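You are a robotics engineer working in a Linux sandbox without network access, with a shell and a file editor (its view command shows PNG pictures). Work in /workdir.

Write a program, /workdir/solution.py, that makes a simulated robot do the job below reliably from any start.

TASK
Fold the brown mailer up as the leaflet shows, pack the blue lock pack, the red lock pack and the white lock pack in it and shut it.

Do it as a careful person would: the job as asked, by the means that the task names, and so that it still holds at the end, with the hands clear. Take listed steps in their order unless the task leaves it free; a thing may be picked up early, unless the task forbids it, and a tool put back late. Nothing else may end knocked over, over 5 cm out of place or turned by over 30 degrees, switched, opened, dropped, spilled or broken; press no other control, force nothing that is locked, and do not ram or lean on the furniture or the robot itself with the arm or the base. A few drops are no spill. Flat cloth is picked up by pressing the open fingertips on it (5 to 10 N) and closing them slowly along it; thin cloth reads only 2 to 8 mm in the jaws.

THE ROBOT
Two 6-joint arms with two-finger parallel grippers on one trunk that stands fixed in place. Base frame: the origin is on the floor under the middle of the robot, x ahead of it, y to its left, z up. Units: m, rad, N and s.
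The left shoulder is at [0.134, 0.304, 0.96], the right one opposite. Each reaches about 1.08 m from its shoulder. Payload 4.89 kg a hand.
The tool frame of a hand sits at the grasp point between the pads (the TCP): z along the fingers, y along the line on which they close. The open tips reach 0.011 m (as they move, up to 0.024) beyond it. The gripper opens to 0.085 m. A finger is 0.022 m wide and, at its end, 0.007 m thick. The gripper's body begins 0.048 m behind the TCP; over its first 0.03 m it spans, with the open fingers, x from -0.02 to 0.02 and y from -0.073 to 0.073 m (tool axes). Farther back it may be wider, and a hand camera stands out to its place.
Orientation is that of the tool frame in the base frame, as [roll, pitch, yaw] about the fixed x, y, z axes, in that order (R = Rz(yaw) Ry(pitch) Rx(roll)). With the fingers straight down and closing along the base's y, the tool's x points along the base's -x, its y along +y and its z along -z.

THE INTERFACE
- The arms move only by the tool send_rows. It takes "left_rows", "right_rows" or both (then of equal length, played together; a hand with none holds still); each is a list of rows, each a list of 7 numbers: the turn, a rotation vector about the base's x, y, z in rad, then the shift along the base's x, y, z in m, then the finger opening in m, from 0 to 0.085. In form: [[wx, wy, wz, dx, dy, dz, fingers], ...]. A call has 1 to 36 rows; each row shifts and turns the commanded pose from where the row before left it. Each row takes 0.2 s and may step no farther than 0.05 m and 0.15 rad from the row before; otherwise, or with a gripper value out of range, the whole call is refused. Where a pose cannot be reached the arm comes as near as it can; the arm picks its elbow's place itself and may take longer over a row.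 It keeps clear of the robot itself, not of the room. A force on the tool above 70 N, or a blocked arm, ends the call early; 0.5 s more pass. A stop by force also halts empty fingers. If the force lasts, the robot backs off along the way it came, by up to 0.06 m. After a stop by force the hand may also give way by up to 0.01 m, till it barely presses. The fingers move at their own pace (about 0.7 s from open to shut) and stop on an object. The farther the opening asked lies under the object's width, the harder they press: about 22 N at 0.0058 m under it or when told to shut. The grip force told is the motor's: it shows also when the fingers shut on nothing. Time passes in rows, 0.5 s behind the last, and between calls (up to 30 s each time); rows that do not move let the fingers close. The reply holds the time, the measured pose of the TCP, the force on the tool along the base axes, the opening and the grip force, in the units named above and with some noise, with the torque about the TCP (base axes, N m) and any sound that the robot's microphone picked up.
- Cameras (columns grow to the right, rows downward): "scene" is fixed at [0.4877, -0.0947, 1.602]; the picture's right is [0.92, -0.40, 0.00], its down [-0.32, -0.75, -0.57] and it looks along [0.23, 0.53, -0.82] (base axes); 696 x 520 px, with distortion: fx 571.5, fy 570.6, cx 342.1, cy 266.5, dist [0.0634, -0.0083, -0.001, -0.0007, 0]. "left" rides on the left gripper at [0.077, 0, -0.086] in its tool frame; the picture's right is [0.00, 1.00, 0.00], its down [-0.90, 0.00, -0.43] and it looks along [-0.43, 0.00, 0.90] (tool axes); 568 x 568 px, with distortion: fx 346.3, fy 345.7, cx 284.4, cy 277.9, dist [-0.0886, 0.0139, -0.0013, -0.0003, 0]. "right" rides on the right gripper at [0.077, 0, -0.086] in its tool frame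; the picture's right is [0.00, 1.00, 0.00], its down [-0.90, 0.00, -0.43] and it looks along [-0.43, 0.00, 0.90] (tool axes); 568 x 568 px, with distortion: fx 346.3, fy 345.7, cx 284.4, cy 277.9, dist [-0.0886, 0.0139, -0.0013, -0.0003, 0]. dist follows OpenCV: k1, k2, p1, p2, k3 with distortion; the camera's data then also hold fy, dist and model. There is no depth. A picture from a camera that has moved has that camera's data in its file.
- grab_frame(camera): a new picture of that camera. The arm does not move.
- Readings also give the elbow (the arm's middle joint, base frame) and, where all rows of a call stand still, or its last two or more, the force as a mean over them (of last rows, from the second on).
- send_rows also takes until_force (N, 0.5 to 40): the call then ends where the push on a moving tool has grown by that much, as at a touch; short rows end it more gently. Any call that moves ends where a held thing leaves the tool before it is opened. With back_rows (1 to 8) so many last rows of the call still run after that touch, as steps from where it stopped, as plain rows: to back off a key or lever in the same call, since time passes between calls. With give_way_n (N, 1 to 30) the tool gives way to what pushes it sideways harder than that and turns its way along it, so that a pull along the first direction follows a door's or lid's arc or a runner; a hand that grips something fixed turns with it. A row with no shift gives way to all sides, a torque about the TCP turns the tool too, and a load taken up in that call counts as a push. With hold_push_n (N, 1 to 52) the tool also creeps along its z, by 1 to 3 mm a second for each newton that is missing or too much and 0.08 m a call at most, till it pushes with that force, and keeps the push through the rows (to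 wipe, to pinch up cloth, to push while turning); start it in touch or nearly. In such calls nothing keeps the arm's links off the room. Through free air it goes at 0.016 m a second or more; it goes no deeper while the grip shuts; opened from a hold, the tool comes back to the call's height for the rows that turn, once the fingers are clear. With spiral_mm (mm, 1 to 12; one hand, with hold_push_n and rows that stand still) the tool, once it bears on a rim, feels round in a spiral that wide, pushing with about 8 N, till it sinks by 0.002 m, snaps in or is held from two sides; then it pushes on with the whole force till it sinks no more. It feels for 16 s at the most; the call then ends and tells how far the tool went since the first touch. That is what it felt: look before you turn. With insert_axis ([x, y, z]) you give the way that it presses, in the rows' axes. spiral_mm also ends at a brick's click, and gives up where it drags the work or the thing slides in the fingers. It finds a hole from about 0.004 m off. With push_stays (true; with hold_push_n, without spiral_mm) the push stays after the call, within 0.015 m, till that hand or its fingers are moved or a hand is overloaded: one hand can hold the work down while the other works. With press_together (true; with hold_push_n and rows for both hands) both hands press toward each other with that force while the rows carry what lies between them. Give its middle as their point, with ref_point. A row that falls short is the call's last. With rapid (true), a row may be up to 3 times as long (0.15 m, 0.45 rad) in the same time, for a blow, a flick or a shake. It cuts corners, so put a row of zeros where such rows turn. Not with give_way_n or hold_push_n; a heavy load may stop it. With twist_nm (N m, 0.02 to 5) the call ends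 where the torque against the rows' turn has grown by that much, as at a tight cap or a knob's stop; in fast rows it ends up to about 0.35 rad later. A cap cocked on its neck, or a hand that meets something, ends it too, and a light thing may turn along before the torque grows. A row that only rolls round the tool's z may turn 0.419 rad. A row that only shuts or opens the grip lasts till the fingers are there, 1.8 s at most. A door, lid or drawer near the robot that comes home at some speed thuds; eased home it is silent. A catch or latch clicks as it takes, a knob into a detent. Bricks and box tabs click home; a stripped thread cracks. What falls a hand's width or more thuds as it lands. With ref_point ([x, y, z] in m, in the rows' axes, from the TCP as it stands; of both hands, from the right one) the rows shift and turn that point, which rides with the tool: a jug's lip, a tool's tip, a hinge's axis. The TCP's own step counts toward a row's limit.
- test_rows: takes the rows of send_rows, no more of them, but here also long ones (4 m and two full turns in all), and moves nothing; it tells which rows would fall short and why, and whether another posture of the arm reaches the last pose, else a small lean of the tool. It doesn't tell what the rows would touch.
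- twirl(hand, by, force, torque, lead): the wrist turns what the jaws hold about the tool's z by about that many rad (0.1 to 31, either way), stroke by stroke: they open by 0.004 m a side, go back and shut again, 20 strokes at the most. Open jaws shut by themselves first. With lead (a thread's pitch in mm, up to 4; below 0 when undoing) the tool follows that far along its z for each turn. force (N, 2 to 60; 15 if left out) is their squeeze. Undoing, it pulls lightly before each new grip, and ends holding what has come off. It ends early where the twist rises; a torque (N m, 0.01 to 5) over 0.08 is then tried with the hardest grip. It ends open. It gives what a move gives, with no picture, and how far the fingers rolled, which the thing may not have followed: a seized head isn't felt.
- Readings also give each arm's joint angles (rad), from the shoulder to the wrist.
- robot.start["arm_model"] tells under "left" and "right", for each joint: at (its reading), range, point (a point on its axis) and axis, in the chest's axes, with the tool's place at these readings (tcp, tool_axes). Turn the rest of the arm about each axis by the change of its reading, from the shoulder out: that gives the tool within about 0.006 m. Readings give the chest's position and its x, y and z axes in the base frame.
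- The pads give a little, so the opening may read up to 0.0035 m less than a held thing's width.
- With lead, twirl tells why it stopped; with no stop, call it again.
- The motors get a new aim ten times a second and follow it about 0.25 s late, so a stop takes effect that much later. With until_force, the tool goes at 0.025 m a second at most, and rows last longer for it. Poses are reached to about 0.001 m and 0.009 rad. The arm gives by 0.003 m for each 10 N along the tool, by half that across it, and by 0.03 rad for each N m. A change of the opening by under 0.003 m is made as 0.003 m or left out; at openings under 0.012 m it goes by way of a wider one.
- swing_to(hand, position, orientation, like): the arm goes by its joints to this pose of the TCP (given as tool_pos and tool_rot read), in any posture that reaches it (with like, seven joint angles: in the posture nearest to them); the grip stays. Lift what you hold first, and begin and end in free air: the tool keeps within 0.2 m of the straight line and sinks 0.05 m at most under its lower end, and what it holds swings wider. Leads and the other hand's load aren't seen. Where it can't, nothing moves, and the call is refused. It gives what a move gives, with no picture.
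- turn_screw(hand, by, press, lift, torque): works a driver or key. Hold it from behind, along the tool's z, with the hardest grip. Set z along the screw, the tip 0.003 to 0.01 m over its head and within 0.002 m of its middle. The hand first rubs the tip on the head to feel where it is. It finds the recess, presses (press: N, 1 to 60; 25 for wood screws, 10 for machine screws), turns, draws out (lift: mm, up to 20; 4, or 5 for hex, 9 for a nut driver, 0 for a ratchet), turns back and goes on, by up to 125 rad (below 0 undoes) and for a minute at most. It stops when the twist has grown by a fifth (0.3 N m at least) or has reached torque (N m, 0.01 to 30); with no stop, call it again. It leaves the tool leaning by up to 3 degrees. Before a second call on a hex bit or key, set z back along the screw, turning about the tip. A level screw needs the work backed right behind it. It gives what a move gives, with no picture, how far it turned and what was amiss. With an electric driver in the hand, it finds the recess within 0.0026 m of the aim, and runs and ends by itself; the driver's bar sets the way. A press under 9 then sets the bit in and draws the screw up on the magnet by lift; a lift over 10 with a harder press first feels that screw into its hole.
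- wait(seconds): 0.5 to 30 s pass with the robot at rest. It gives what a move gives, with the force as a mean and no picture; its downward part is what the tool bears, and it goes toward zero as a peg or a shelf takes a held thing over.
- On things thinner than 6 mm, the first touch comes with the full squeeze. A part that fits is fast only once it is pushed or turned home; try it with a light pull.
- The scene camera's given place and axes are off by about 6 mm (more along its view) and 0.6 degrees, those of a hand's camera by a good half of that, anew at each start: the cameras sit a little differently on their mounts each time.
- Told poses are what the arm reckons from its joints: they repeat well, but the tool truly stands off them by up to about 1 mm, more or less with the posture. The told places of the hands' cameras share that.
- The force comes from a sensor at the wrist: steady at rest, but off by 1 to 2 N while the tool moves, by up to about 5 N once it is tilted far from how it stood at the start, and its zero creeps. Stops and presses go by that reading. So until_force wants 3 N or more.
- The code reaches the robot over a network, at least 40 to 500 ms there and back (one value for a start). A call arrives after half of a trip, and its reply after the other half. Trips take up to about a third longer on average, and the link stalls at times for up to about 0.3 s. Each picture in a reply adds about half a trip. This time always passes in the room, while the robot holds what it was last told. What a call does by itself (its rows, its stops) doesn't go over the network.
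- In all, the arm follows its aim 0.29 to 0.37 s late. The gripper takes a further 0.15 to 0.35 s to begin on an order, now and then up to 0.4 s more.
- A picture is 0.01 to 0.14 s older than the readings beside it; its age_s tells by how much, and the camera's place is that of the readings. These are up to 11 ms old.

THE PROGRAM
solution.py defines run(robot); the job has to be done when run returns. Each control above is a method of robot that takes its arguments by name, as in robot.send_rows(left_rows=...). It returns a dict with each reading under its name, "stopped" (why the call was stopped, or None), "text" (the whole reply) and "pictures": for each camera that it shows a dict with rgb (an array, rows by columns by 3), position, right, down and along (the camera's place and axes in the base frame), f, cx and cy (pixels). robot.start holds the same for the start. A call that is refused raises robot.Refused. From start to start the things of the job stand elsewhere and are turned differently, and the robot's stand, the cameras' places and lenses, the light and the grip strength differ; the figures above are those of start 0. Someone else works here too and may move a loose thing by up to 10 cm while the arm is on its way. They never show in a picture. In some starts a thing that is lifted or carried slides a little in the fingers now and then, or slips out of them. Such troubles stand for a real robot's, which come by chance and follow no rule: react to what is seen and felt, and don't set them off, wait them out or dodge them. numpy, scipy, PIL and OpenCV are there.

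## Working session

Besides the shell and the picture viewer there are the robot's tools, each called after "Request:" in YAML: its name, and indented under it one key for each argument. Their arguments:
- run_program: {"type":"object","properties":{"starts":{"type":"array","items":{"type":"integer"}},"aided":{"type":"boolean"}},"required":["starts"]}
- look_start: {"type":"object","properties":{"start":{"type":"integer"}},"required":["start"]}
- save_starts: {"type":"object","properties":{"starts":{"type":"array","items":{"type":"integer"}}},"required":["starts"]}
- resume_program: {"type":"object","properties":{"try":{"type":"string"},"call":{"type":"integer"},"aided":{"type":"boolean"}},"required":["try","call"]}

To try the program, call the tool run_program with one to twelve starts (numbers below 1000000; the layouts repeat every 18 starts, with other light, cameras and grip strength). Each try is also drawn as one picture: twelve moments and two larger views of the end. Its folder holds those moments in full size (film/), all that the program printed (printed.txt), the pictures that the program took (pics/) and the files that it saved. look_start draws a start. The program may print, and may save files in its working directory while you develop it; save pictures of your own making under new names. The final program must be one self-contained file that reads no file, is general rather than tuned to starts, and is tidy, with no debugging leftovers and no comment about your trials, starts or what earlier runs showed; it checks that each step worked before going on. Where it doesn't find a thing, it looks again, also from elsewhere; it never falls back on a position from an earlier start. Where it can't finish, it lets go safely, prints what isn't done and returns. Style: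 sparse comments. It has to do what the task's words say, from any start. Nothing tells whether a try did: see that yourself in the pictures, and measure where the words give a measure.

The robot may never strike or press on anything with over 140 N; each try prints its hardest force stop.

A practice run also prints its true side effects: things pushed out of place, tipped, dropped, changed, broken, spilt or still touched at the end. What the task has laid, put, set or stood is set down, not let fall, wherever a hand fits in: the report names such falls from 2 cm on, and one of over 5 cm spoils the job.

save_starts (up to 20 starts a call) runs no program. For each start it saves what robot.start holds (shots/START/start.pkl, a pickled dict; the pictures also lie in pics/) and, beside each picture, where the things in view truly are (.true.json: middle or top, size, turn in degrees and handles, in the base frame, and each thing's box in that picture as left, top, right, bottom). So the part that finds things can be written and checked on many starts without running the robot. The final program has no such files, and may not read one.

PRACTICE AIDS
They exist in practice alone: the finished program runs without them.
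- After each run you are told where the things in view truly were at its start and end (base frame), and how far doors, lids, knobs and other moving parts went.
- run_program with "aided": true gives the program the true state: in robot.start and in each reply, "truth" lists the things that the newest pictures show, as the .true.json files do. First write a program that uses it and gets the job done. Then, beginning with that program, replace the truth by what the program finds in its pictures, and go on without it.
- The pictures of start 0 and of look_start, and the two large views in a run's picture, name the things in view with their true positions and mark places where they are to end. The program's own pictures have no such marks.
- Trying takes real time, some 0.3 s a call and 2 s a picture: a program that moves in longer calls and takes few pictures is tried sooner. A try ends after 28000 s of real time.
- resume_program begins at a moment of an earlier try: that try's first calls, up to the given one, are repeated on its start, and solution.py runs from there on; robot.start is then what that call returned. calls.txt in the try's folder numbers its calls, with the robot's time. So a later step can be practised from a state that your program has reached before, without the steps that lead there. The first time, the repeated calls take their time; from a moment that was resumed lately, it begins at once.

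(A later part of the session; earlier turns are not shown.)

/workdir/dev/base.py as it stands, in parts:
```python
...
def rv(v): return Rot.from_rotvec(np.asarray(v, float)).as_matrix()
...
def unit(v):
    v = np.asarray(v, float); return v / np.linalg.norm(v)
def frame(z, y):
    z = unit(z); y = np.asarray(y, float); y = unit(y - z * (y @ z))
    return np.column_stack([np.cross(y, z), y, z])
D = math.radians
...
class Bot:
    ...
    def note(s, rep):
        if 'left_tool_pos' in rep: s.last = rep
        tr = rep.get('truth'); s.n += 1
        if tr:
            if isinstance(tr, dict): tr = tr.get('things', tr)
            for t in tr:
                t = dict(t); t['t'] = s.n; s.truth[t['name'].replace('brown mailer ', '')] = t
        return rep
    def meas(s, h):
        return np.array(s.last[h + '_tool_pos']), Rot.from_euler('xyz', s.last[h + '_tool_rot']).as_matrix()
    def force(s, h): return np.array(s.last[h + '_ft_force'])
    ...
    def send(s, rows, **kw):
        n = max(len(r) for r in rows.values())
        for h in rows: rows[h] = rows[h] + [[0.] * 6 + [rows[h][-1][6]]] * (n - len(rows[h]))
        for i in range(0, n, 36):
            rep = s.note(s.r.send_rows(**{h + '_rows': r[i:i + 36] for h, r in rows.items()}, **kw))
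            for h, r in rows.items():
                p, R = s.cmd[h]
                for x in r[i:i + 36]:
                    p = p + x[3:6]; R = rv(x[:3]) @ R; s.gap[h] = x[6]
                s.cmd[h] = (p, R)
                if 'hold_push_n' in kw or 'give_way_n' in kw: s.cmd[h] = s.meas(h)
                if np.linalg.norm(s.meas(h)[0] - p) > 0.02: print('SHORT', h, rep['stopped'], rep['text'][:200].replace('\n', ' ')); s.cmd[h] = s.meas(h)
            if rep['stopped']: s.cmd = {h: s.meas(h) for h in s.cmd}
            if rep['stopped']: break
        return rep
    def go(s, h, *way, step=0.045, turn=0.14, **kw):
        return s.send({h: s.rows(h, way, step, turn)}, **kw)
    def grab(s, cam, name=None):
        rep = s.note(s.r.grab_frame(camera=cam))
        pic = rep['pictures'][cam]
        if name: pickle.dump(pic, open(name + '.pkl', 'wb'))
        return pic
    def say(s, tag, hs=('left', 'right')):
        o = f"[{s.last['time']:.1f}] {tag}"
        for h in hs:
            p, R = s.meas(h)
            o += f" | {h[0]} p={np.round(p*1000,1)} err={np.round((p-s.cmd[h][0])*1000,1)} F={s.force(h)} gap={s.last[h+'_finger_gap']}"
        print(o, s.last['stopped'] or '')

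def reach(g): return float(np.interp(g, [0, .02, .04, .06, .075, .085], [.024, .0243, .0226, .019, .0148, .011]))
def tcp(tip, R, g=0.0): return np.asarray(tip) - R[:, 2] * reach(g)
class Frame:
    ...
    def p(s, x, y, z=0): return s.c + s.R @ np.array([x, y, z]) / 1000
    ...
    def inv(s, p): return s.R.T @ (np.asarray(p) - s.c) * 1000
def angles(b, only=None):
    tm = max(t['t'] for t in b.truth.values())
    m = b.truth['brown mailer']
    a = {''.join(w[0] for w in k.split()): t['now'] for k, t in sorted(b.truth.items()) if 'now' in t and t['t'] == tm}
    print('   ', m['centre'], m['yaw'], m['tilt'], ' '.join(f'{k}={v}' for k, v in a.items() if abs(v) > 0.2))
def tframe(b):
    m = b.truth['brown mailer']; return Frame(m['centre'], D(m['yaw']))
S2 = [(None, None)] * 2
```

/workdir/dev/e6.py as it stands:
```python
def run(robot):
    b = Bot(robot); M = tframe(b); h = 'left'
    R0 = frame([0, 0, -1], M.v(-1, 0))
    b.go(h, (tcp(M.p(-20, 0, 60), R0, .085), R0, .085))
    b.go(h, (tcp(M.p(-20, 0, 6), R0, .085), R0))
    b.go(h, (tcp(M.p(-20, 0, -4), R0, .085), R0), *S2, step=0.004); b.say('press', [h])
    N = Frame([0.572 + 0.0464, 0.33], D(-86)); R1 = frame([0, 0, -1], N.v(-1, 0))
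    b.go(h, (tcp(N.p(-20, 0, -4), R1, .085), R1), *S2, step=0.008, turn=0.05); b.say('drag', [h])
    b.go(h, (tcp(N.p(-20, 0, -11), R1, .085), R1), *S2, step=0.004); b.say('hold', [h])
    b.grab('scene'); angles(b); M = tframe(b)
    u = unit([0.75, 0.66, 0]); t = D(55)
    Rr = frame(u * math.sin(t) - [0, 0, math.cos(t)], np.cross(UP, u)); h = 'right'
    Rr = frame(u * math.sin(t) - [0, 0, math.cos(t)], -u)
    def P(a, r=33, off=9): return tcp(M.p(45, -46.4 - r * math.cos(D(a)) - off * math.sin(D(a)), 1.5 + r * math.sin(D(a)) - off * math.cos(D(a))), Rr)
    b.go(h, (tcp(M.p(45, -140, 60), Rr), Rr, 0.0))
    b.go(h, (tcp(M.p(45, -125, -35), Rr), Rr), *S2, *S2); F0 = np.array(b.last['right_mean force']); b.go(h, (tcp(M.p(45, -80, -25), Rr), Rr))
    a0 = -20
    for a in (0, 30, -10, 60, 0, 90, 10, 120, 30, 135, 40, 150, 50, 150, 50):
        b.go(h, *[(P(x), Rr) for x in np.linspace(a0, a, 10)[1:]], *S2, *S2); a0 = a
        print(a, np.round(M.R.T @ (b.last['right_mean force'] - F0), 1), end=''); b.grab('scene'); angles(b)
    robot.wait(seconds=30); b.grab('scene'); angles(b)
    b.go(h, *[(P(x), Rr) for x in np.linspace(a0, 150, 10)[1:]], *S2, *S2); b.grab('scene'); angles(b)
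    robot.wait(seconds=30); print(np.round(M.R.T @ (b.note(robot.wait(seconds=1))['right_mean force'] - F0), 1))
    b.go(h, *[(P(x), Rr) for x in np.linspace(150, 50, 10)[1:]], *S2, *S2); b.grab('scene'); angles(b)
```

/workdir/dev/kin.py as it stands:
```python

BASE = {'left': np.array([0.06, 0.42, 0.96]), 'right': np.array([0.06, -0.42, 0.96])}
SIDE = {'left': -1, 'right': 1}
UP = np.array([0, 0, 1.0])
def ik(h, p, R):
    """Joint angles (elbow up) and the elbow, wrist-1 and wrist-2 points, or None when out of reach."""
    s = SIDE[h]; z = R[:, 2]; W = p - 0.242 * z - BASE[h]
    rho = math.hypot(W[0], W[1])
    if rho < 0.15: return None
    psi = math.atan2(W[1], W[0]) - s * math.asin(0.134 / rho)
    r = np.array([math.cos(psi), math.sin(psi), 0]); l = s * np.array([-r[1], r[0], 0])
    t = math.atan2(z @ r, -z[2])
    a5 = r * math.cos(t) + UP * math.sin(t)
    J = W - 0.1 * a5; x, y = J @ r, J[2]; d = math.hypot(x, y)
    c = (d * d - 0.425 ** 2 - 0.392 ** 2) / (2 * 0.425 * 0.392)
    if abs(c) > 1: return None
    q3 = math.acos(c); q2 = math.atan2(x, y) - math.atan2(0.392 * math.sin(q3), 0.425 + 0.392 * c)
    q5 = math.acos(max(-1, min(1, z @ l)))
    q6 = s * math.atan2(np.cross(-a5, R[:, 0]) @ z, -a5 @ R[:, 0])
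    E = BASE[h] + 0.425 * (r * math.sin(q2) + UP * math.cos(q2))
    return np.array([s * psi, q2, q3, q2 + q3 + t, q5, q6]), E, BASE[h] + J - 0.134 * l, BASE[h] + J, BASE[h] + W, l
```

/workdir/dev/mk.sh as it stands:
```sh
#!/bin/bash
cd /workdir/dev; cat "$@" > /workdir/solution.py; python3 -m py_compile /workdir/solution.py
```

Request:
run_program:
  starts: [0]
  aided: true

```text
start 0: the program ran to its end; ended at 141 s after 47 calls; force stops 0; side effects: sample mailer is still touched; picture: runs/011_start0/film.png
truly, at the start (base frame, m): brown mailer middle [0.656, 0.376, 0.741], turned -103.0 degrees; blue lock pack middle [0.774, 0.618, 0.751], turned -153.0 degrees; brown mailer inside top [0.66, 0.376, 0.743], turned -103.0 degrees; red lock pack middle [0.704, 0.088, 0.751], turned 175.0 degrees; white lock pack middle [0.865, 0.224, 0.751], turned -52.0 degrees; brown mailer left front ear middle [0.612, 0.493, 0.741], turned to -0.0 degrees (shut 90.0, open 0.0); brown mailer left wall top middle [0.686, 0.512, 0.741], turned to -0.0 degrees (shut 90.0, open 0.0); brown mailer left inner wall middle [0.692, 0.537, 0.741], turned to 0.0 degrees (shut 90.0, open 0.0); brown mailer left outer wall middle [0.68, 0.486, 0.741], turned to -0.0 degrees (shut 90.0, open 0.0); brown mailer front wall middle [0.588, 0.392, 0.741], turned to 0.0 degrees (shut 90.0, open 0.0); brown mailer left back ear middle [0.745, 0.464, 0.741], turned to 0.0 degrees (shut 90.0, open 0.0); brown mailer right front ear middle [0.566, 0.289, 0.741], turned to -0.0 degrees (shut 90.0, open 0.0); brown mailer back wall middle [0.724, 0.361, 0.741], turned to -0.0 degrees (shut 90.0, open 0.0); black rotor middle [0.667, -0.035, 0.749], turned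 -78.0 degrees; brown mailer right inner wall middle [0.62, 0.215, 0.741], turned to 0.0 degrees (shut 90.0, open 0.0); brown mailer right outer wall middle [0.632, 0.267, 0.741], turned to -0.0 degrees (shut 90.0, open 0.0)
truly, at the end (base frame, m): brown mailer middle [0.623, 0.339, 0.741], turned -89.0 degrees; blue lock pack middle [0.774, 0.618, 0.751], turned -153.0 degrees; brown mailer inside top [0.627, 0.339, 0.743], turned -89.0 degrees; red lock pack middle [0.704, 0.088, 0.751], turned 175.0 degrees; white lock pack middle [0.865, 0.224, 0.751], turned -52.0 degrees; brown mailer front wall middle [0.571, 0.338, 0.764], turned to 77.3 degrees (shut 90.0, open 0.0); brown mailer right front ear middle [0.574, 0.234, 0.763], turned to 0.0 degrees (shut 90.0, open 0.0); brown mailer back wall middle [0.693, 0.341, 0.742], turned to 0.1 degrees (shut 90.0, open 0.0); brown mailer left outer wall middle [0.62, 0.451, 0.742], turned to 0.4 degrees (shut 90.0, open 0.0); brown mailer left front ear middle [0.569, 0.443, 0.763], turned to -0.1 degrees (shut 90.0, open 0.0); brown mailer right outer wall middle [0.625, 0.227, 0.742], turned to 0.1 degrees (shut 90.0, open 0.0); brown mailer left back ear middle [0.689, 0.445, 0.742], turned to 0.0 degrees (shut 90.0, open 0.0); brown mailer left wall top middle [0.62, 0.478, 0.742], turned to -0.0 degrees (shut 90.0, open 0.0); brown mailer right wall top middle [0.626, 0.2, 0.742], turned to -0.0 degrees (shut 90.0, open 0.0); brown mailer right back ear middle [0.694, 0.236, 0.742], turned to 0.0 degrees (shut 90.0, open 0.0); brown mailer lid middle [0.761, 0.342, 0.742], turned to -0.0 degrees (shut 90.0, open 0.0)
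truly, parts that move: brown mailer left front ear turns from 90 (shut) to 0 (open) degrees: -0 at the start, -0.1 to -0 on the way, -0.1 at the end; brown mailer left wall top turns from 90 (shut) to 0 (open) degrees: -0 at the start, -0 to -0 on the way, -0 at the end; brown mailer left inner wall turns from 90 (shut) to 0 (open) degrees: 0 at the start, 0 to 0 on the way, 0 at the end; brown mailer left outer wall turns from 90 (shut) to 0 (open) degrees: -0 at the start, -0 to 0.4 on the way, 0.4 at the end; brown mailer front wall turns from 90 (shut) to 0 (open) degrees: 0 at the start, 0 to 130.1 on the way, 77.3 at the end; brown mailer left back ear turns from 90 (shut) to 0 (open) degrees: 0 at the start, 0 to 0 on the way, 0 at the end; brown mailer right front ear turns from 90 (shut) to 0 (open) degrees: -0 at the start, -0 to -0 on the way, 0 at the end; brown mailer back wall turns from 90 (shut) to 0 (open) degrees: -0 at the start, -0 to 0.1 on the way, 0.1 at the end
[5.2] press | l p=[660.6 396.3 753.4] err=[0.1 0.8 6.4] F=[-3.9  0.  16.7] gap=0.0855 
[8.0] drag | l p=[618.9 351.9 752.3] err=[1.9 1.9 5.3] F=[ 2.6  3.3 14.1] gap=0.0866 
[9.6] hold | l p=[618.9 351.7 752. ] err=[ 1.9  1.7 12. ] F=[-2.9  2.2 31.6] gap=0.0866 
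    [0.62, 0.34, 0.741] -91.0 0 
0 [ 1.5 -1.4 -5.8]    [0.622, 0.34, 0.741] -89.0 0 fw=22.5
30 [ 1.1 -1.3 -6. ]    [0.622, 0.34, 0.741] -89.0 0 fw=38.6
-10 [ 2.  -4.8  1.1]    [0.622, 0.34, 0.741] -89.0 0 fw=18.8
60 [ 0.3 -2.8 -4.9]    [0.622, 0.34, 0.741] -89.0 0 fw=58.6
0 [ 0.3 -0.2  0.3]    [0.622, 0.34, 0.741] -89.0 0 fw=28.5
90 [ 0.2 -4.4 -3.5]    [0.622, 0.34, 0.741] -89.0 0 fw=82.8
10 [ 0.2 -0.  -0. ]    [0.622, 0.34, 0.741] -89.0 0 fw=42.2
120 [-0.5 -5.1 -1.5]    [0.622, 0.34, 0.741] -89.0 0 fw=108.8
30 [ 0.1  0.2 -0. ]    [0.622, 0.34, 0.741] -89.0 0 fw=56.6
135 [-0.4 -5.2  0. ]    [0.622, 0.34, 0.741] -89.0 0 fw=122.0
40 [0.1 0.  0.1]    [0.622, 0.34, 0.741] -89.0 0 fw=64.7
150 [  1.5 -12.    5.2]    [0.623, 0.34, 0.741] -89.0 0 fw=129.6 low=0.4
50 [ 0.2 -0.   0.2]    [0.623, 0.34, 0.741] -89.0 0 fw=71.3 low=0.4
150 [  1.9 -10.6   4.9]    [0.623, 0.34, 0.741] -89.0 0 fw=129.7 low=0.4
50 [ 0.2  0.3 -0.3]    [0.623, 0.34, 0.741] -89.0 0 fw=74.1 low=0.4
    [0.622, 0.339, 0.741] -89.0 0 fw=74.1 low=0.4
    [0.623, 0.339, 0.741] -89.0 0 fw=130.0 low=0.4
[ 2.  -9.5  4.7]
    [0.623, 0.339, 0.741] -89.0 0 fw=77.3 low=0.4
```

```bash
cd /workdir && python3 - <<'E'
s=open('dev/e6.py').read()
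s=s.replace("(-20, 0, ","(-30, 33, ")
i=s.index("    a0 = -20")
s=s[:i]+'''    b.go(h, *[(P(x), Rr) for x in np.linspace(-20, 60, 10)[1:]], *S2); b.grab('scene'); angles(b); M = tframe(b)
    t = D(30); u = unit([0.63, 0.77, 0]); R2 = frame(u * math.sin(t) - [0, 0, math.cos(t)], -u)
    def P2(a, r=33, off=9): return tcp(M.p(55, -46.4 - r * math.cos(D(a)) - off * math.sin(D(a)), 1.5 + r * math.sin(D(a)) - off * math.cos(D(a))), R2)
    b.go(h, *[(P(x), Rr) for x in np.linspace(60, 100, 6)[1:]], (P2(110), R2)); a0 = 110
    for a in (150, 50, 165, 50, 180, 50, 190, 50, 200, 50, 200, 'w', 50, 'w'):
        if a == 'w': b.note(robot.wait(seconds=30))
        else: b.go(h, *[(P2(x), R2) for x in np.linspace(a0, a, 12)[1:]], *S2, *S2); a0 = a
        print(a, np.round(M.R.T @ (b.last['right_mean force'] - F0), 1), end=''); b.grab('scene'); angles(b)
'''
open('dev/e6.py','w').write(s)
E
dev/mk.sh base.py kin.py e6.py
```

```text
(no output)
```

Request:
run_program:
  starts: [0]
  aided: true

```text
start 0: the program ran to its end; ended at 134 s after 40 calls; force stops 0; side effects: sample mailer is still touched; picture: runs/012_start0/film.png
truly, at the start (base frame, m): brown mailer middle [0.656, 0.376, 0.741], turned -103.0 degrees; blue lock pack middle [0.774, 0.618, 0.751], turned -153.0 degrees; brown mailer inside top [0.66, 0.376, 0.743], turned -103.0 degrees; red lock pack middle [0.704, 0.088, 0.751], turned 175.0 degrees; white lock pack middle [0.865, 0.224, 0.751], turned -52.0 degrees; brown mailer left front ear middle [0.612, 0.493, 0.741], turned to -0.0 degrees (shut 90.0, open 0.0); brown mailer left wall top middle [0.686, 0.512, 0.741], turned to -0.0 degrees (shut 90.0, open 0.0); brown mailer left inner wall middle [0.692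, 0.537, 0.741], turned to 0.0 degrees (shut 90.0, open 0.0); brown mailer left outer wall middle [0.68, 0.486, 0.741], turned to -0.0 degrees (shut 90.0, open 0.0); brown mailer front wall middle [0.588, 0.392, 0.741], turned to 0.0 degrees (shut 90.0, open 0.0); brown mailer left back ear middle [0.745, 0.464, 0.741], turned to 0.0 degrees (shut 90.0, open 0.0); brown mailer right front ear middle [0.566, 0.289, 0.741], turned to -0.0 degrees (shut 90.0, open 0.0); brown mailer back wall middle [0.724, 0.361, 0.741], turned to -0.0 degrees (shut 90.0, open 0.0); black rotor middle [0.667, -0.035, 0.749], turned -78.0 degrees; brown mailer right inner wall middle [0.62, 0.215, 0.741], turned to 0.0 degrees (shut 90.0, open 0.0); brown mailer right outer wall middle [0.632, 0.267, 0.741], turned to -0.0 degrees (shut 90.0, open 0.0)
truly, at the end (base frame, m): brown mailer middle [0.627, 0.34, 0.741], turned -86.0 degrees; blue lock pack middle [0.774, 0.618, 0.751], turned -153.0 degrees; brown mailer inside top [0.631, 0.34, 0.743], turned -86.0 degrees; red lock pack middle [0.704, 0.088, 0.751], turned 175.0 degrees; white lock pack middle [0.865, 0.224, 0.751], turned -52.0 degrees; brown mailer back wall middle [0.697, 0.344, 0.742], turned to 0.1 degrees (shut 90.0, open 0.0); brown mailer right front ear middle [0.577, 0.236, 0.765], turned to -37.4 degrees (shut 90.0, open 0.0); brown mailer front wall middle [0.583, 0.337, 0.765], turned to 95.6 degrees (shut 90.0, open 0.0); brown mailer left back ear middle [0.689, 0.449, 0.742], turned to 0.1 degrees (shut 90.0, open 0.0); brown mailer left outer wall middle [0.62, 0.452, 0.742], turned to 0.6 degrees (shut 90.0, open 0.0); brown mailer right outer wall middle [0.634, 0.228, 0.742], turned to 0.1 degrees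 (shut 90.0, open 0.0); brown mailer lid middle [0.765, 0.349, 0.742], turned to -0.0 degrees (shut 90.0, open 0.0); brown mailer left front ear middle [0.563, 0.436, 0.765], turned to -42.9 degrees (shut 90.0, open 0.0); brown mailer left wall top middle [0.618, 0.479, 0.742], turned to -0.0 degrees (shut 90.0, open 0.0); brown mailer right wall top middle [0.636, 0.201, 0.742], turned to -0.0 degrees (shut 90.0, open 0.0); brown mailer left lid wing middle [0.76, 0.442, 0.742], turned to 0.0 degrees (shut 90.0, open 0.0)
truly, parts that move: brown mailer left front ear turns from 90 (shut) to 0 (open) degrees: -0 at the start, -74.9 to -0 on the way, -42.9 at the end; brown mailer left wall top turns from 90 (shut) to 0 (open) degrees: -0 at the start, -0 to -0 on the way, -0 at the end; brown mailer left inner wall turns from 90 (shut) to 0 (open) degrees: 0 at the start, 0 to 0 on the way, -0 at the end; brown mailer left outer wall turns from 90 (shut) to 0 (open) degrees: -0 at the start, -0 to 0.6 on the way, 0.6 at the end; brown mailer front wall turns from 90 (shut) to 0 (open) degrees: 0 at the start, 0 to 159.5 on the way, 95.6 at the end; brown mailer left back ear turns from 90 (shut) to 0 (open) degrees: 0 at the start, 0 to 0.1 on the way, 0.1 at the end; brown mailer right front ear turns from 90 (shut) to 0 (open) degrees: -0 at the start, -66.8 to -0 on the way, -37.4 at the end; brown mailer back wall turns from 90 (shut) to 0 (open) degrees: -0 at the start, -0 to 0.6 on the way, 0.1 at the end
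[5.2] press | l p=[694.8 398.1 753.4] err=[-0.1  0.3  6.4] F=[-4.6  0.  15.7] gap=0.0855 
[8.0] drag | l p=[651.5 364.6 752.5] err=[2.3 2.4 5.5] F=[ 2.1  3.  12. ] gap=0.0863 
[9.6] hold | l p=[651.5 364.3 752.2] err=[ 2.3  2.1 12.2] F=[-0.2  2.4 28.2] gap=0.0863 
    [0.621, 0.342, 0.741] -90.0 0 
    [0.622, 0.342, 0.742] -89.0 0 bw=0.6 fw=61.5
150 [-0.6 -8.5  3.3]    [0.623, 0.341, 0.741] -88.0 0 bw=0.5 fw=137.8 lfe=-6.7 rfe=-6.7
50 [-0.4  0.   0.9]    [0.623, 0.341, 0.741] -89.0 0 bw=0.5 fw=73.8 lfe=-1.0 rfe=-1.0
165 [  2.7 -12.7  10. ]    [0.625, 0.341, 0.741] -88.0 0 bw=0.3 fw=145.5 lfe=-25.1 rfe=-25.1
50 [-0.6 -0.1  0.8]    [0.625, 0.341, 0.741] -88.0 0 bw=0.3 fw=80.8 lfe=-9.0 rfe=-9.0
180 [  2.1 -11.2  17.4]    [0.626, 0.34, 0.741] -87.0 0 fw=156.1 lfe=-61.1 low=0.6 rfe=-61.1
50 [-0.8  0.1  0.6]    [0.626, 0.34, 0.741] -87.0 0 fw=86.9 lfe=-31.2 low=0.6 rfe=-31.0
190 [  1.2 -12.7  18.6]    [0.626, 0.34, 0.741] -87.0 0 fw=159.0 lfe=-72.5 low=0.6 rfe=-66.8
50 [-0.5  0.1  0.9]    [0.626, 0.34, 0.741] -87.0 0 fw=91.1 lfe=-36.3 low=0.6 rfe=-34.3
200 [  2.9 -13.9  28.5]    [0.627, 0.34, 0.741] -87.0 0 fw=159.4 lfe=-74.2 low=0.6 rfe=-66.4
50 [-0.7  0.1  0.9]    [0.627, 0.34, 0.741] -87.0 0 fw=93.5 lfe=-39.6 low=0.6 rfe=-35.9
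200 [  2.7 -13.9  28.6]    [0.627, 0.34, 0.741] -87.0 0 fw=159.5 lfe=-74.6 low=0.6 rfe=-66.5
w [  2.1 -12.6  29.2]    [0.627, 0.34, 0.741] -86.0 0 fw=159.5 lfe=-74.9 low=0.6 rfe=-66.7
50 [-0.6 -0.2  0.6]    [0.627, 0.34, 0.741] -86.0 0 fw=95.7 lfe=-42.9 low=0.6 rfe=-37.4
w [-0.6 -0.1  0.6]    [0.627, 0.34, 0.741] -86.0 0 fw=95.6 lfe=-42.9 low=0.6 rfe=-37.4
```

```bash
cd /workdir
cat >> dev/base.py <<'E'
def azv(a): return np.array([math.cos(D(a)), math.sin(D(a)), 0])
def tool(M, cam, az=0, tilt=0):
    x = M.R @ azv(cam); z = np.array([0, 0, -1.0])
    return rv(M.R @ azv(az + 90) * D(tilt)) @ np.column_stack([x, np.cross(z, x), z])
def at(M, pt, R, g, side=None):
    """TCP pose that puts the tip centre (or the inner tip edge of the finger towards azimuth side) at pt."""
    p = M.p(*pt) - R[:, 2] * reach(g)
    if side is not None: p = p - R[:, 1] * np.sign(R[:, 1] @ (M.R @ azv(side))) * g / 2
    return p, R, g
E
cat > dev/e7.py <<'E'
def run(robot):
    b = Bot(robot); M = tframe(b)
    b.go('left', at(M, (-200, 0, 150), tool(M, -90), .085))
    H = tool(M, -35, -35, 25)
    b.go('right', at(M, (0, 0, 80), H, .05), at(M, (0, 0, 10), H, .05))
    b.go('right', at(M, (0, 0, -14), H, .05), *S2, step=0.005); b.say('hold', ['right']); b.grab('scene'); angles(b); M = tframe(b)
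    h = 'left'
    def lift(p0, hinge, out, R, L, angs):
        o = azv(out); hinge = np.array(hinge)
        P = lambda a, l: at(M, hinge + o * l * math.cos(D(a)) + UP * l * math.sin(D(a)), R, .085, out)
        b.go(h, at(M, hinge + o * (L + 8) + UP * 50, R, .085, out)); b.go(h, P(0, L + 8), *S2, step=0.02); F0 = np.array(b.last[h + '_mean force'])
        for l in (L + 2, L, L - 2, L - 4, L - 5):
            b.go(h, P(0, l), *S2); F = M.R.T @ (b.last[h + '_mean force'] - F0); print(l, np.round(F, 1), np.round(M.inv(b.meas(h)[0]), 1), b.last[h + '_finger_gap'])
            if F @ o > 6: break
        a0 = 0
        for a in angs:
            b.go(h, *[P(x, l) for x in np.linspace(a0, a, 4)[1:]], *S2); a0 = a
            print(a, np.round(M.R.T @ (b.last[h + '_mean force'] - F0), 1), end=''); b.grab('scene'); angles(b)
        b.go(h, P(a, L + 40)); b.go(h, (b.cmd[h][0] + UP * 0.08, None)); b.grab('scene'); angles(b)
    lift(None, (-88.3, 22, 1.5), 180, tool(M, -90, 180, 6), 97.7, (3, 8, 15, 25, 35))
    M = tframe(b)
    b.go(h, at(M, (-40, 230, 120), tool(M, -180, 90, 6), .085, 90))
    lift(None, (-20, 46.4, 1.5), 90, tool(M, -180, 90, 6), 176.6, (2, 5, 10, 15, 20, 25))
    b.grab('right'); b.grab('left')
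E
dev/mk.sh base.py kin.py e7.py
```

```text
(no output)
```

Request:
run_program:
  starts: [0]
  aided: true

```text
start 0: the program ran to its end; ended at 60 s after 49 calls; force stops 0; side effects: sample mailer is still touched; picture: runs/013_start0/film.png
truly, at the start (base frame, m): brown mailer middle [0.656, 0.376, 0.741], turned -103.0 degrees; blue lock pack middle [0.774, 0.618, 0.751], turned -153.0 degrees; brown mailer inside top [0.66, 0.376, 0.743], turned -103.0 degrees; red lock pack middle [0.704, 0.088, 0.751], turned 175.0 degrees; white lock pack middle [0.865, 0.224, 0.751], turned -52.0 degrees; brown mailer left front ear middle [0.612, 0.493, 0.741], turned to -0.0 degrees (shut 90.0, open 0.0); brown mailer left wall top middle [0.686, 0.512, 0.741], turned to -0.0 degrees (shut 90.0, open 0.0); brown mailer left inner wall middle [0.692, 0.537, 0.741], turned to 0.0 degrees (shut 90.0, open 0.0); brown mailer left outer wall middle [0.68, 0.486, 0.741], turned to -0.0 degrees (shut 90.0, open 0.0); brown mailer front wall middle [0.588, 0.392, 0.741], turned to 0.0 degrees (shut 90.0, open 0.0); brown mailer left back ear middle [0.745, 0.464, 0.741], turned to 0.0 degrees (shut 90.0, open 0.0); brown mailer right front ear middle [0.566, 0.289, 0.741], turned to -0.0 degrees (shut 90.0, open 0.0); brown mailer back wall middle [0.724, 0.361, 0.741], turned to -0.0 degrees (shut 90.0, open 0.0); black rotor middle [0.667, -0.035, 0.749], turned -78.0 degrees; brown mailer right inner wall middle [0.62, 0.215, 0.741], turned to 0.0 degrees (shut 90.0, open 0.0); brown mailer right outer wall middle [0.632, 0.267, 0.741], turned to -0.0 degrees (shut 90.0, open 0.0)
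truly, at the end (base frame, m): brown mailer middle [0.656, 0.377, 0.741], turned -103.0 degrees; blue lock pack middle [0.774, 0.618, 0.751], turned -153.0 degrees; brown mailer inside top [0.66, 0.376, 0.743], turned -103.0 degrees; red lock pack middle [0.704, 0.088, 0.751], turned 175.0 degrees; white lock pack middle [0.865, 0.224, 0.751], turned -52.0 degrees; brown mailer front wall middle [0.588, 0.392, 0.741], turned to 0.0 degrees (shut 90.0, open 0.0); brown mailer back wall middle [0.725, 0.362, 0.742], turned to 0.0 degrees (shut 90.0, open 0.0); brown mailer right outer wall middle [0.632, 0.268, 0.741], turned to 0.0 degrees (shut 90.0, open 0.0); brown mailer right front ear middle [0.567, 0.29, 0.742], turned to 0.0 degrees (shut 90.0, open 0.0); brown mailer left outer wall middle [0.681, 0.486, 0.742], turned to 0.0 degrees (shut 90.0, open 0.0); brown mailer right back ear middle [0.701, 0.26, 0.742], turned to 0.0 degrees (shut 90.0, open 0.0); brown mailer left front ear middle [0.612, 0.494, 0.742], turned to 0.0 degrees (shut 90.0, open 0.0); brown mailer right wall top middle [0.626, 0.242, 0.742], turned to -0.0 degrees (shut 90.0, open 0.0); brown mailer left back ear middle [0.746, 0.464, 0.742], turned to 0.0 degrees (shut 90.0, open 0.0); brown mailer lid middle [0.792, 0.347, 0.742], turned to -0.0 degrees (shut 90.0, open 0.0); brown mailer left wall top middle [0.687, 0.513, 0.742], turned to -0.0 degrees (shut 90.0, open 0.0)
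truly, parts that move: brown mailer left front ear turns from 90 (shut) to 0 (open) degrees: -0 at the start, -0 to -0 on the way, 0 at the end; brown mailer left wall top turns from 90 (shut) to 0 (open) degrees: -0 at the start, -0 to -0 on the way, -0 at the end; brown mailer left inner wall turns from 90 (shut) to 0 (open) degrees: 0 at the start, 0 to 0 on the way, 0 at the end; brown mailer left outer wall turns from 90 (shut) to 0 (open) degrees: -0 at the start, -0 to -0 on the way, 0 at the end; brown mailer front wall turns from 90 (shut) to 0 (open) degrees: 0 at the start, 0 to 0 on the way, 0 at the end; brown mailer left back ear turns from 90 (shut) to 0 (open) degrees: 0 at the start, 0 to 0 on the way, 0 at the end; brown mailer right front ear turns from 90 (shut) to 0 (open) degrees: -0 at the start, -0 to -0 on the way, 0 at the end; brown mailer back wall turns from 90 (shut) to 0 (open) degrees: -0 at the start, -0 to -0 on the way, 0 at the end
SHORT right None time: 7.2 left_tool_pos: [0.7003, 0.5706, 0.9016] left_tool_rot: [3.138, 0.002, 2.915] left_ft_force: [0.1, 0.4, 0.2] left_mean force: [0.11, 0.34, 0.31] left_moment: [-0.06, 0.02, 0.02] left_finger_g
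[7.2] hold | r p=[649.2 370.5 765. ] err=[0. 0. 0.] F=[-6.8 -7.6 29.7] gap=0.0524 
    [0.656, 0.377, 0.741] -103.0 0 
99.7 [-0.  -0.1 -0.2] [-147.2   21.9   16.6] 0.0851
97.7 [-0.4  0.   0. ] [-145.3   21.5   17.1] 0.0851
95.7 [-1.6 -0.5  2.2] [-143.9   21.8   18. ] 0.0851
93.7 [-2.2 -0.2  2.9] [-141.8   22.3   18.2] 0.0851
92.7 [-2.   0.5  2.7] [-140.8   22.    18.2] 0.0851
3 [ 0.1 -0.3 -0.3]    [0.656, 0.377, 0.741] -103.0 0 
8 [ 0.  -0.3 -0.4]    [0.656, 0.377, 0.741] -103.0 0 
15 [ 0.2 -0.  -0.5]    [0.656, 0.377, 0.741] -103.0 0 
25 [ 0.1 -0.3 -0.5]    [0.656, 0.377, 0.741] -103.0 0 
35 [-0.2 -0.2 -0.3]    [0.656, 0.377, 0.741] -103.0 0 
    [0.656, 0.377, 0.741] -103.0 0 
178.6 [ 0.1  0.  -0.4] [-19.9 183.9  16.9] 0.0851
176.6 [ 0.   0.9 -0.5] [-19.7 182.7  16.8] 0.0851
174.6 [0.1 1.6 1.7] [-19.7 181.   18. ] 0.0851
172.6 [0.1 1.8 2.1] [-19.8 179.   18.3] 0.0851
171.6 [0.2 1.8 2.3] [-19.6 177.4  18.2] 0.0851
2 [ 0.   0.  -0.6]    [0.656, 0.377, 0.741] -103.0 0 
5 [ 0.1 -0.1 -0.7]    [0.656, 0.377, 0.741] -103.0 0 
10 [ 0.  -0.1 -0.6]    [0.656, 0.377, 0.741] -103.0 0 
15 [-0.3 -0.1 -0.4]    [0.656, 0.377, 0.741] -103.0 0 
20 [-0.1  0.1 -0.6]    [0.656, 0.377, 0.741] -103.0 0 
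25 [-0.  -0.2 -0.6]    [0.656, 0.377, 0.741] -103.0 0 
    [0.656, 0.377, 0.741] -103.0 0
```

```bash
cd /workdir && python3 - <<'E'
s=open('dev/base.py').read()
s=s.replace("if np.linalg.norm(s.meas(h)[0] - p) > 0.02: print('SHORT', h, rep['stopped'], rep['text'][:200].replace('\\n', ' ')); s.cmd[h] = s.meas(h)",
"if np.linalg.norm(s.meas(h)[0] - p) > 0.004 + 0.001 * np.linalg.norm(s.force(h)): print('SHORT', h, rep['stopped'], np.round(s.meas(h)[0] - p, 3)); s.cmd[h] = s.meas(h)")
open('dev/base.py','w').write(s)
s=open('dev/e7.py').read()
s=s.replace("    def lift(p0, hinge, out, R, L, angs):","    def lift(z0, hinge, out, R, L, angs):")
s=s.replace("UP * l * math.sin(D(a))","UP * (z0 + l * math.sin(D(a)))")
s=s.replace("*S2, step=0.02); F0 = np.array(b.last[h + '_mean force'])","*S2, step=0.02); print(b.last[h + '_mean force'], M.inv(b.meas(h)[0]))")
s=s.replace("b.go(h, at(M, hinge + o * (L + 8) + UP * 50, R, .085, out));","b.go(h, at(M, hinge + o * (L + 8) + UP * 50, R, .085, out), *S2); F0 = np.array(b.last[h + '_mean force']);")
s=s.replace("lift(None, (-88.3","lift(-1.5, (-88.3").replace("lift(None, (-20","lift(-2, (-20").replace("tool(M, -180, 90, 6), 176.6","tool(M, -180, 90, 3), 176.6")
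open('dev/e7.py','w').write(s)
E
grep -n SHORT dev/base.py; dev/mk.sh base.py kin.py e7.py
```

```text
57:                if np.linalg.norm(s.meas(h)[0] - p) > 0.004 + 0.001 * np.linalg.norm(s.force(h)): print('SHORT', h, rep['stopped'], np.round(s.meas(h)[0] - p, 3)); s.cmd[h] = s.meas(h)
```

Request:
run_program:
  starts: [0]
  aided: true

```text
start 0: the program ran to its end; ended at 55 s after 46 calls; force stops 0; side effects: sample mailer is still touched; picture: runs/014_start0/film.png
truly, at the start (base frame, m): brown mailer middle [0.656, 0.376, 0.741], turned -103.0 degrees; blue lock pack middle [0.774, 0.618, 0.751], turned -153.0 degrees; brown mailer inside top [0.66, 0.376, 0.743], turned -103.0 degrees; red lock pack middle [0.704, 0.088, 0.751], turned 175.0 degrees; white lock pack middle [0.865, 0.224, 0.751], turned -52.0 degrees; brown mailer left front ear middle [0.612, 0.493, 0.741], turned to -0.0 degrees (shut 90.0, open 0.0); brown mailer left wall top middle [0.686, 0.512, 0.741], turned to -0.0 degrees (shut 90.0, open 0.0); brown mailer left inner wall middle [0.692, 0.537, 0.741], turned to 0.0 degrees (shut 90.0, open 0.0); brown mailer left outer wall middle [0.68, 0.486, 0.741], turned to -0.0 degrees (shut 90.0, open 0.0); brown mailer front wall middle [0.588, 0.392, 0.741], turned to 0.0 degrees (shut 90.0, open 0.0); brown mailer left back ear middle [0.745, 0.464, 0.741], turned to 0.0 degrees (shut 90.0, open 0.0); brown mailer right front ear middle [0.566, 0.289, 0.741], turned to -0.0 degrees (shut 90.0, open 0.0); brown mailer back wall middle [0.724, 0.361, 0.741], turned to -0.0 degrees (shut 90.0, open 0.0); black rotor middle [0.667, -0.035, 0.749], turned -78.0 degrees; brown mailer right inner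 wall middle [0.62, 0.215, 0.741], turned to 0.0 degrees (shut 90.0, open 0.0); brown mailer right outer wall middle [0.632, 0.267, 0.741], turned to -0.0 degrees (shut 90.0, open 0.0)
truly, at the end (base frame, m): brown mailer middle [0.656, 0.377, 0.741], turned -103.0 degrees; blue lock pack middle [0.774, 0.618, 0.751], turned -153.0 degrees; brown mailer inside top [0.66, 0.376, 0.743], turned -103.0 degrees; red lock pack middle [0.704, 0.088, 0.751], turned 175.0 degrees; white lock pack middle [0.865, 0.224, 0.751], turned -52.0 degrees; brown mailer front wall middle [0.588, 0.392, 0.742], turned to 0.0 degrees (shut 90.0, open 0.0); brown mailer back wall middle [0.725, 0.362, 0.742], turned to 0.5 degrees (shut 90.0, open 0.0); brown mailer right outer wall middle [0.632, 0.268, 0.742], turned to 0.0 degrees (shut 90.0, open 0.0); brown mailer right front ear middle [0.567, 0.29, 0.742], turned to 0.0 degrees (shut 90.0, open 0.0); brown mailer left outer wall middle [0.681, 0.486, 0.742], turned to 0.4 degrees (shut 90.0, open 0.0); brown mailer right back ear middle [0.701, 0.26, 0.742], turned to 0.0 degrees (shut 90.0, open 0.0); brown mailer left front ear middle [0.612, 0.494, 0.742], turned to 0.0 degrees (shut 90.0, open 0.0); brown mailer right wall top middle [0.626, 0.241, 0.742], turned to -0.0 degrees (shut 90.0, open 0.0); brown mailer left back ear middle [0.746, 0.464, 0.742], turned to 0.0 degrees (shut 90.0, open 0.0); brown mailer lid middle [0.792, 0.347, 0.743], turned to 0.7 degrees (shut 90.0, open 0.0); brown mailer left wall top middle [0.687, 0.513, 0.742], turned to 0.6 degrees (shut 90.0, open 0.0)
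truly, parts that move: brown mailer left front ear turns from 90 (shut) to 0 (open) degrees: -0 at the start, -0 to -0 on the way, 0 at the end; brown mailer left wall top turns from 90 (shut) to 0 (open) degrees: -0 at the start, -0 to 14.1 on the way, 0.6 at the end; brown mailer left inner wall turns from 90 (shut) to 0 (open) degrees: 0 at the start, -1.3 to 13.1 on the way, -1.3 at the end; brown mailer left outer wall turns from 90 (shut) to 0 (open) degrees: -0 at the start, -0 to 11.2 on the way, 0.4 at the end; brown mailer front wall turns from 90 (shut) to 0 (open) degrees: 0 at the start, 0 to 0 on the way, 0 at the end; brown mailer left back ear turns from 90 (shut) to 0 (open) degrees: 0 at the start, 0 to 0 on the way, 0 at the end; brown mailer right front ear turns from 90 (shut) to 0 (open) degrees: -0 at the start, -0 to -0 on the way, 0 at the end; brown mailer back wall turns from 90 (shut) to 0 (open) degrees: -0 at the start, -0 to 10.9 on the way, 0.5 at the end
[7.2] hold | r p=[649.2 370.5 765. ] err=[-0.3  0.4 20.1] F=[-6.8 -7.6 29.7] gap=0.0524 
    [0.656, 0.377, 0.741] -103.0 0 
[0.54, -0.15, 0.97] [-153.17636429   22.00684948   15.6       ]
99.7 [-0.4 -0.2 -0.2] [-147.5   21.7   15.7] 0.0851
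97.7 [-1.7 -0.2  0.1] [-145.4   21.6   15.5] 0.0851
95.7 [-4.9 -1.1 -0.2] [-145.3   21.8   15.4] 0.0851
93.7 [-9.8 -0.4 -0.1] [-145.1   21.8   15.7] 0.0855
3 [-9.6  0.   0.3]    [0.656, 0.377, 0.741] -103.0 0 liw=3.6 lwt=3.3
8 [-7.4 -0.5  0.6]    [0.656, 0.377, 0.741] -103.0 0 liw=8.3 lwt=8.3
15 [-6.  -1.   0.8]    [0.656, 0.377, 0.741] -103.0 0 liw=11.6 low=3.2 lwt=12.0
25 [-4.2  0.2  0.7]    [0.656, 0.377, 0.741] -103.0 0 liw=13.1 low=11.2 lwt=14.1
35 [-0.1 -0.3 -0.4]    [0.656, 0.377, 0.741] -103.0 0 liw=-1.3 low=0.4 lwt=0.5
    [0.656, 0.377, 0.741] -103.0 0 low=0.4 lwt=0.5
[0.49, 0.29, 0.26] [-19.82038335 188.98505868  13.2       ]
178.6 [0.3 0.  0.4] [-19.6 183.6  13.2] 0.0851
176.6 [0.6 2.8 0.1] [-19.5 182.1  13.3] 0.0851
174.6 [ 0.2  6.7 -0.2] [-19.4 181.9  13.8] 0.0851
2 [ 0.1  7.  -0.2]    [0.656, 0.377, 0.741] -103.0 0 bw=1.2 low=0.4 l=1.5
5 [-0.   5.2 -0.2]    [0.656, 0.377, 0.741] -103.0 0 bw=2.8 low=0.4 l=3.1 tf=0.5
10 [0.3 6.4 0.2]    [0.656, 0.377, 0.741] -103.0 0 bw=5.1 low=0.4 l=6.1 tf=1.8
15 [0.3 4.9 0.4]    [0.656, 0.377, 0.741] -103.0 0 bw=8.0 low=0.4 l=8.6 tf=2.6
20 [0.4 4.4 0.2]    [0.656, 0.377, 0.741] -103.0 0 bw=10.9 low=0.4 l=11.1 tf=3.4
25 [-0.   0.2 -0.1]    [0.656, 0.377, 0.741] -103.0 0 bw=0.5 low=0.4 l=0.7 tf=1.1
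    [0.656, 0.377, 0.741] -103.0 0 bw=0.5 low=0.4 lwt=0.6 l=0.7
```

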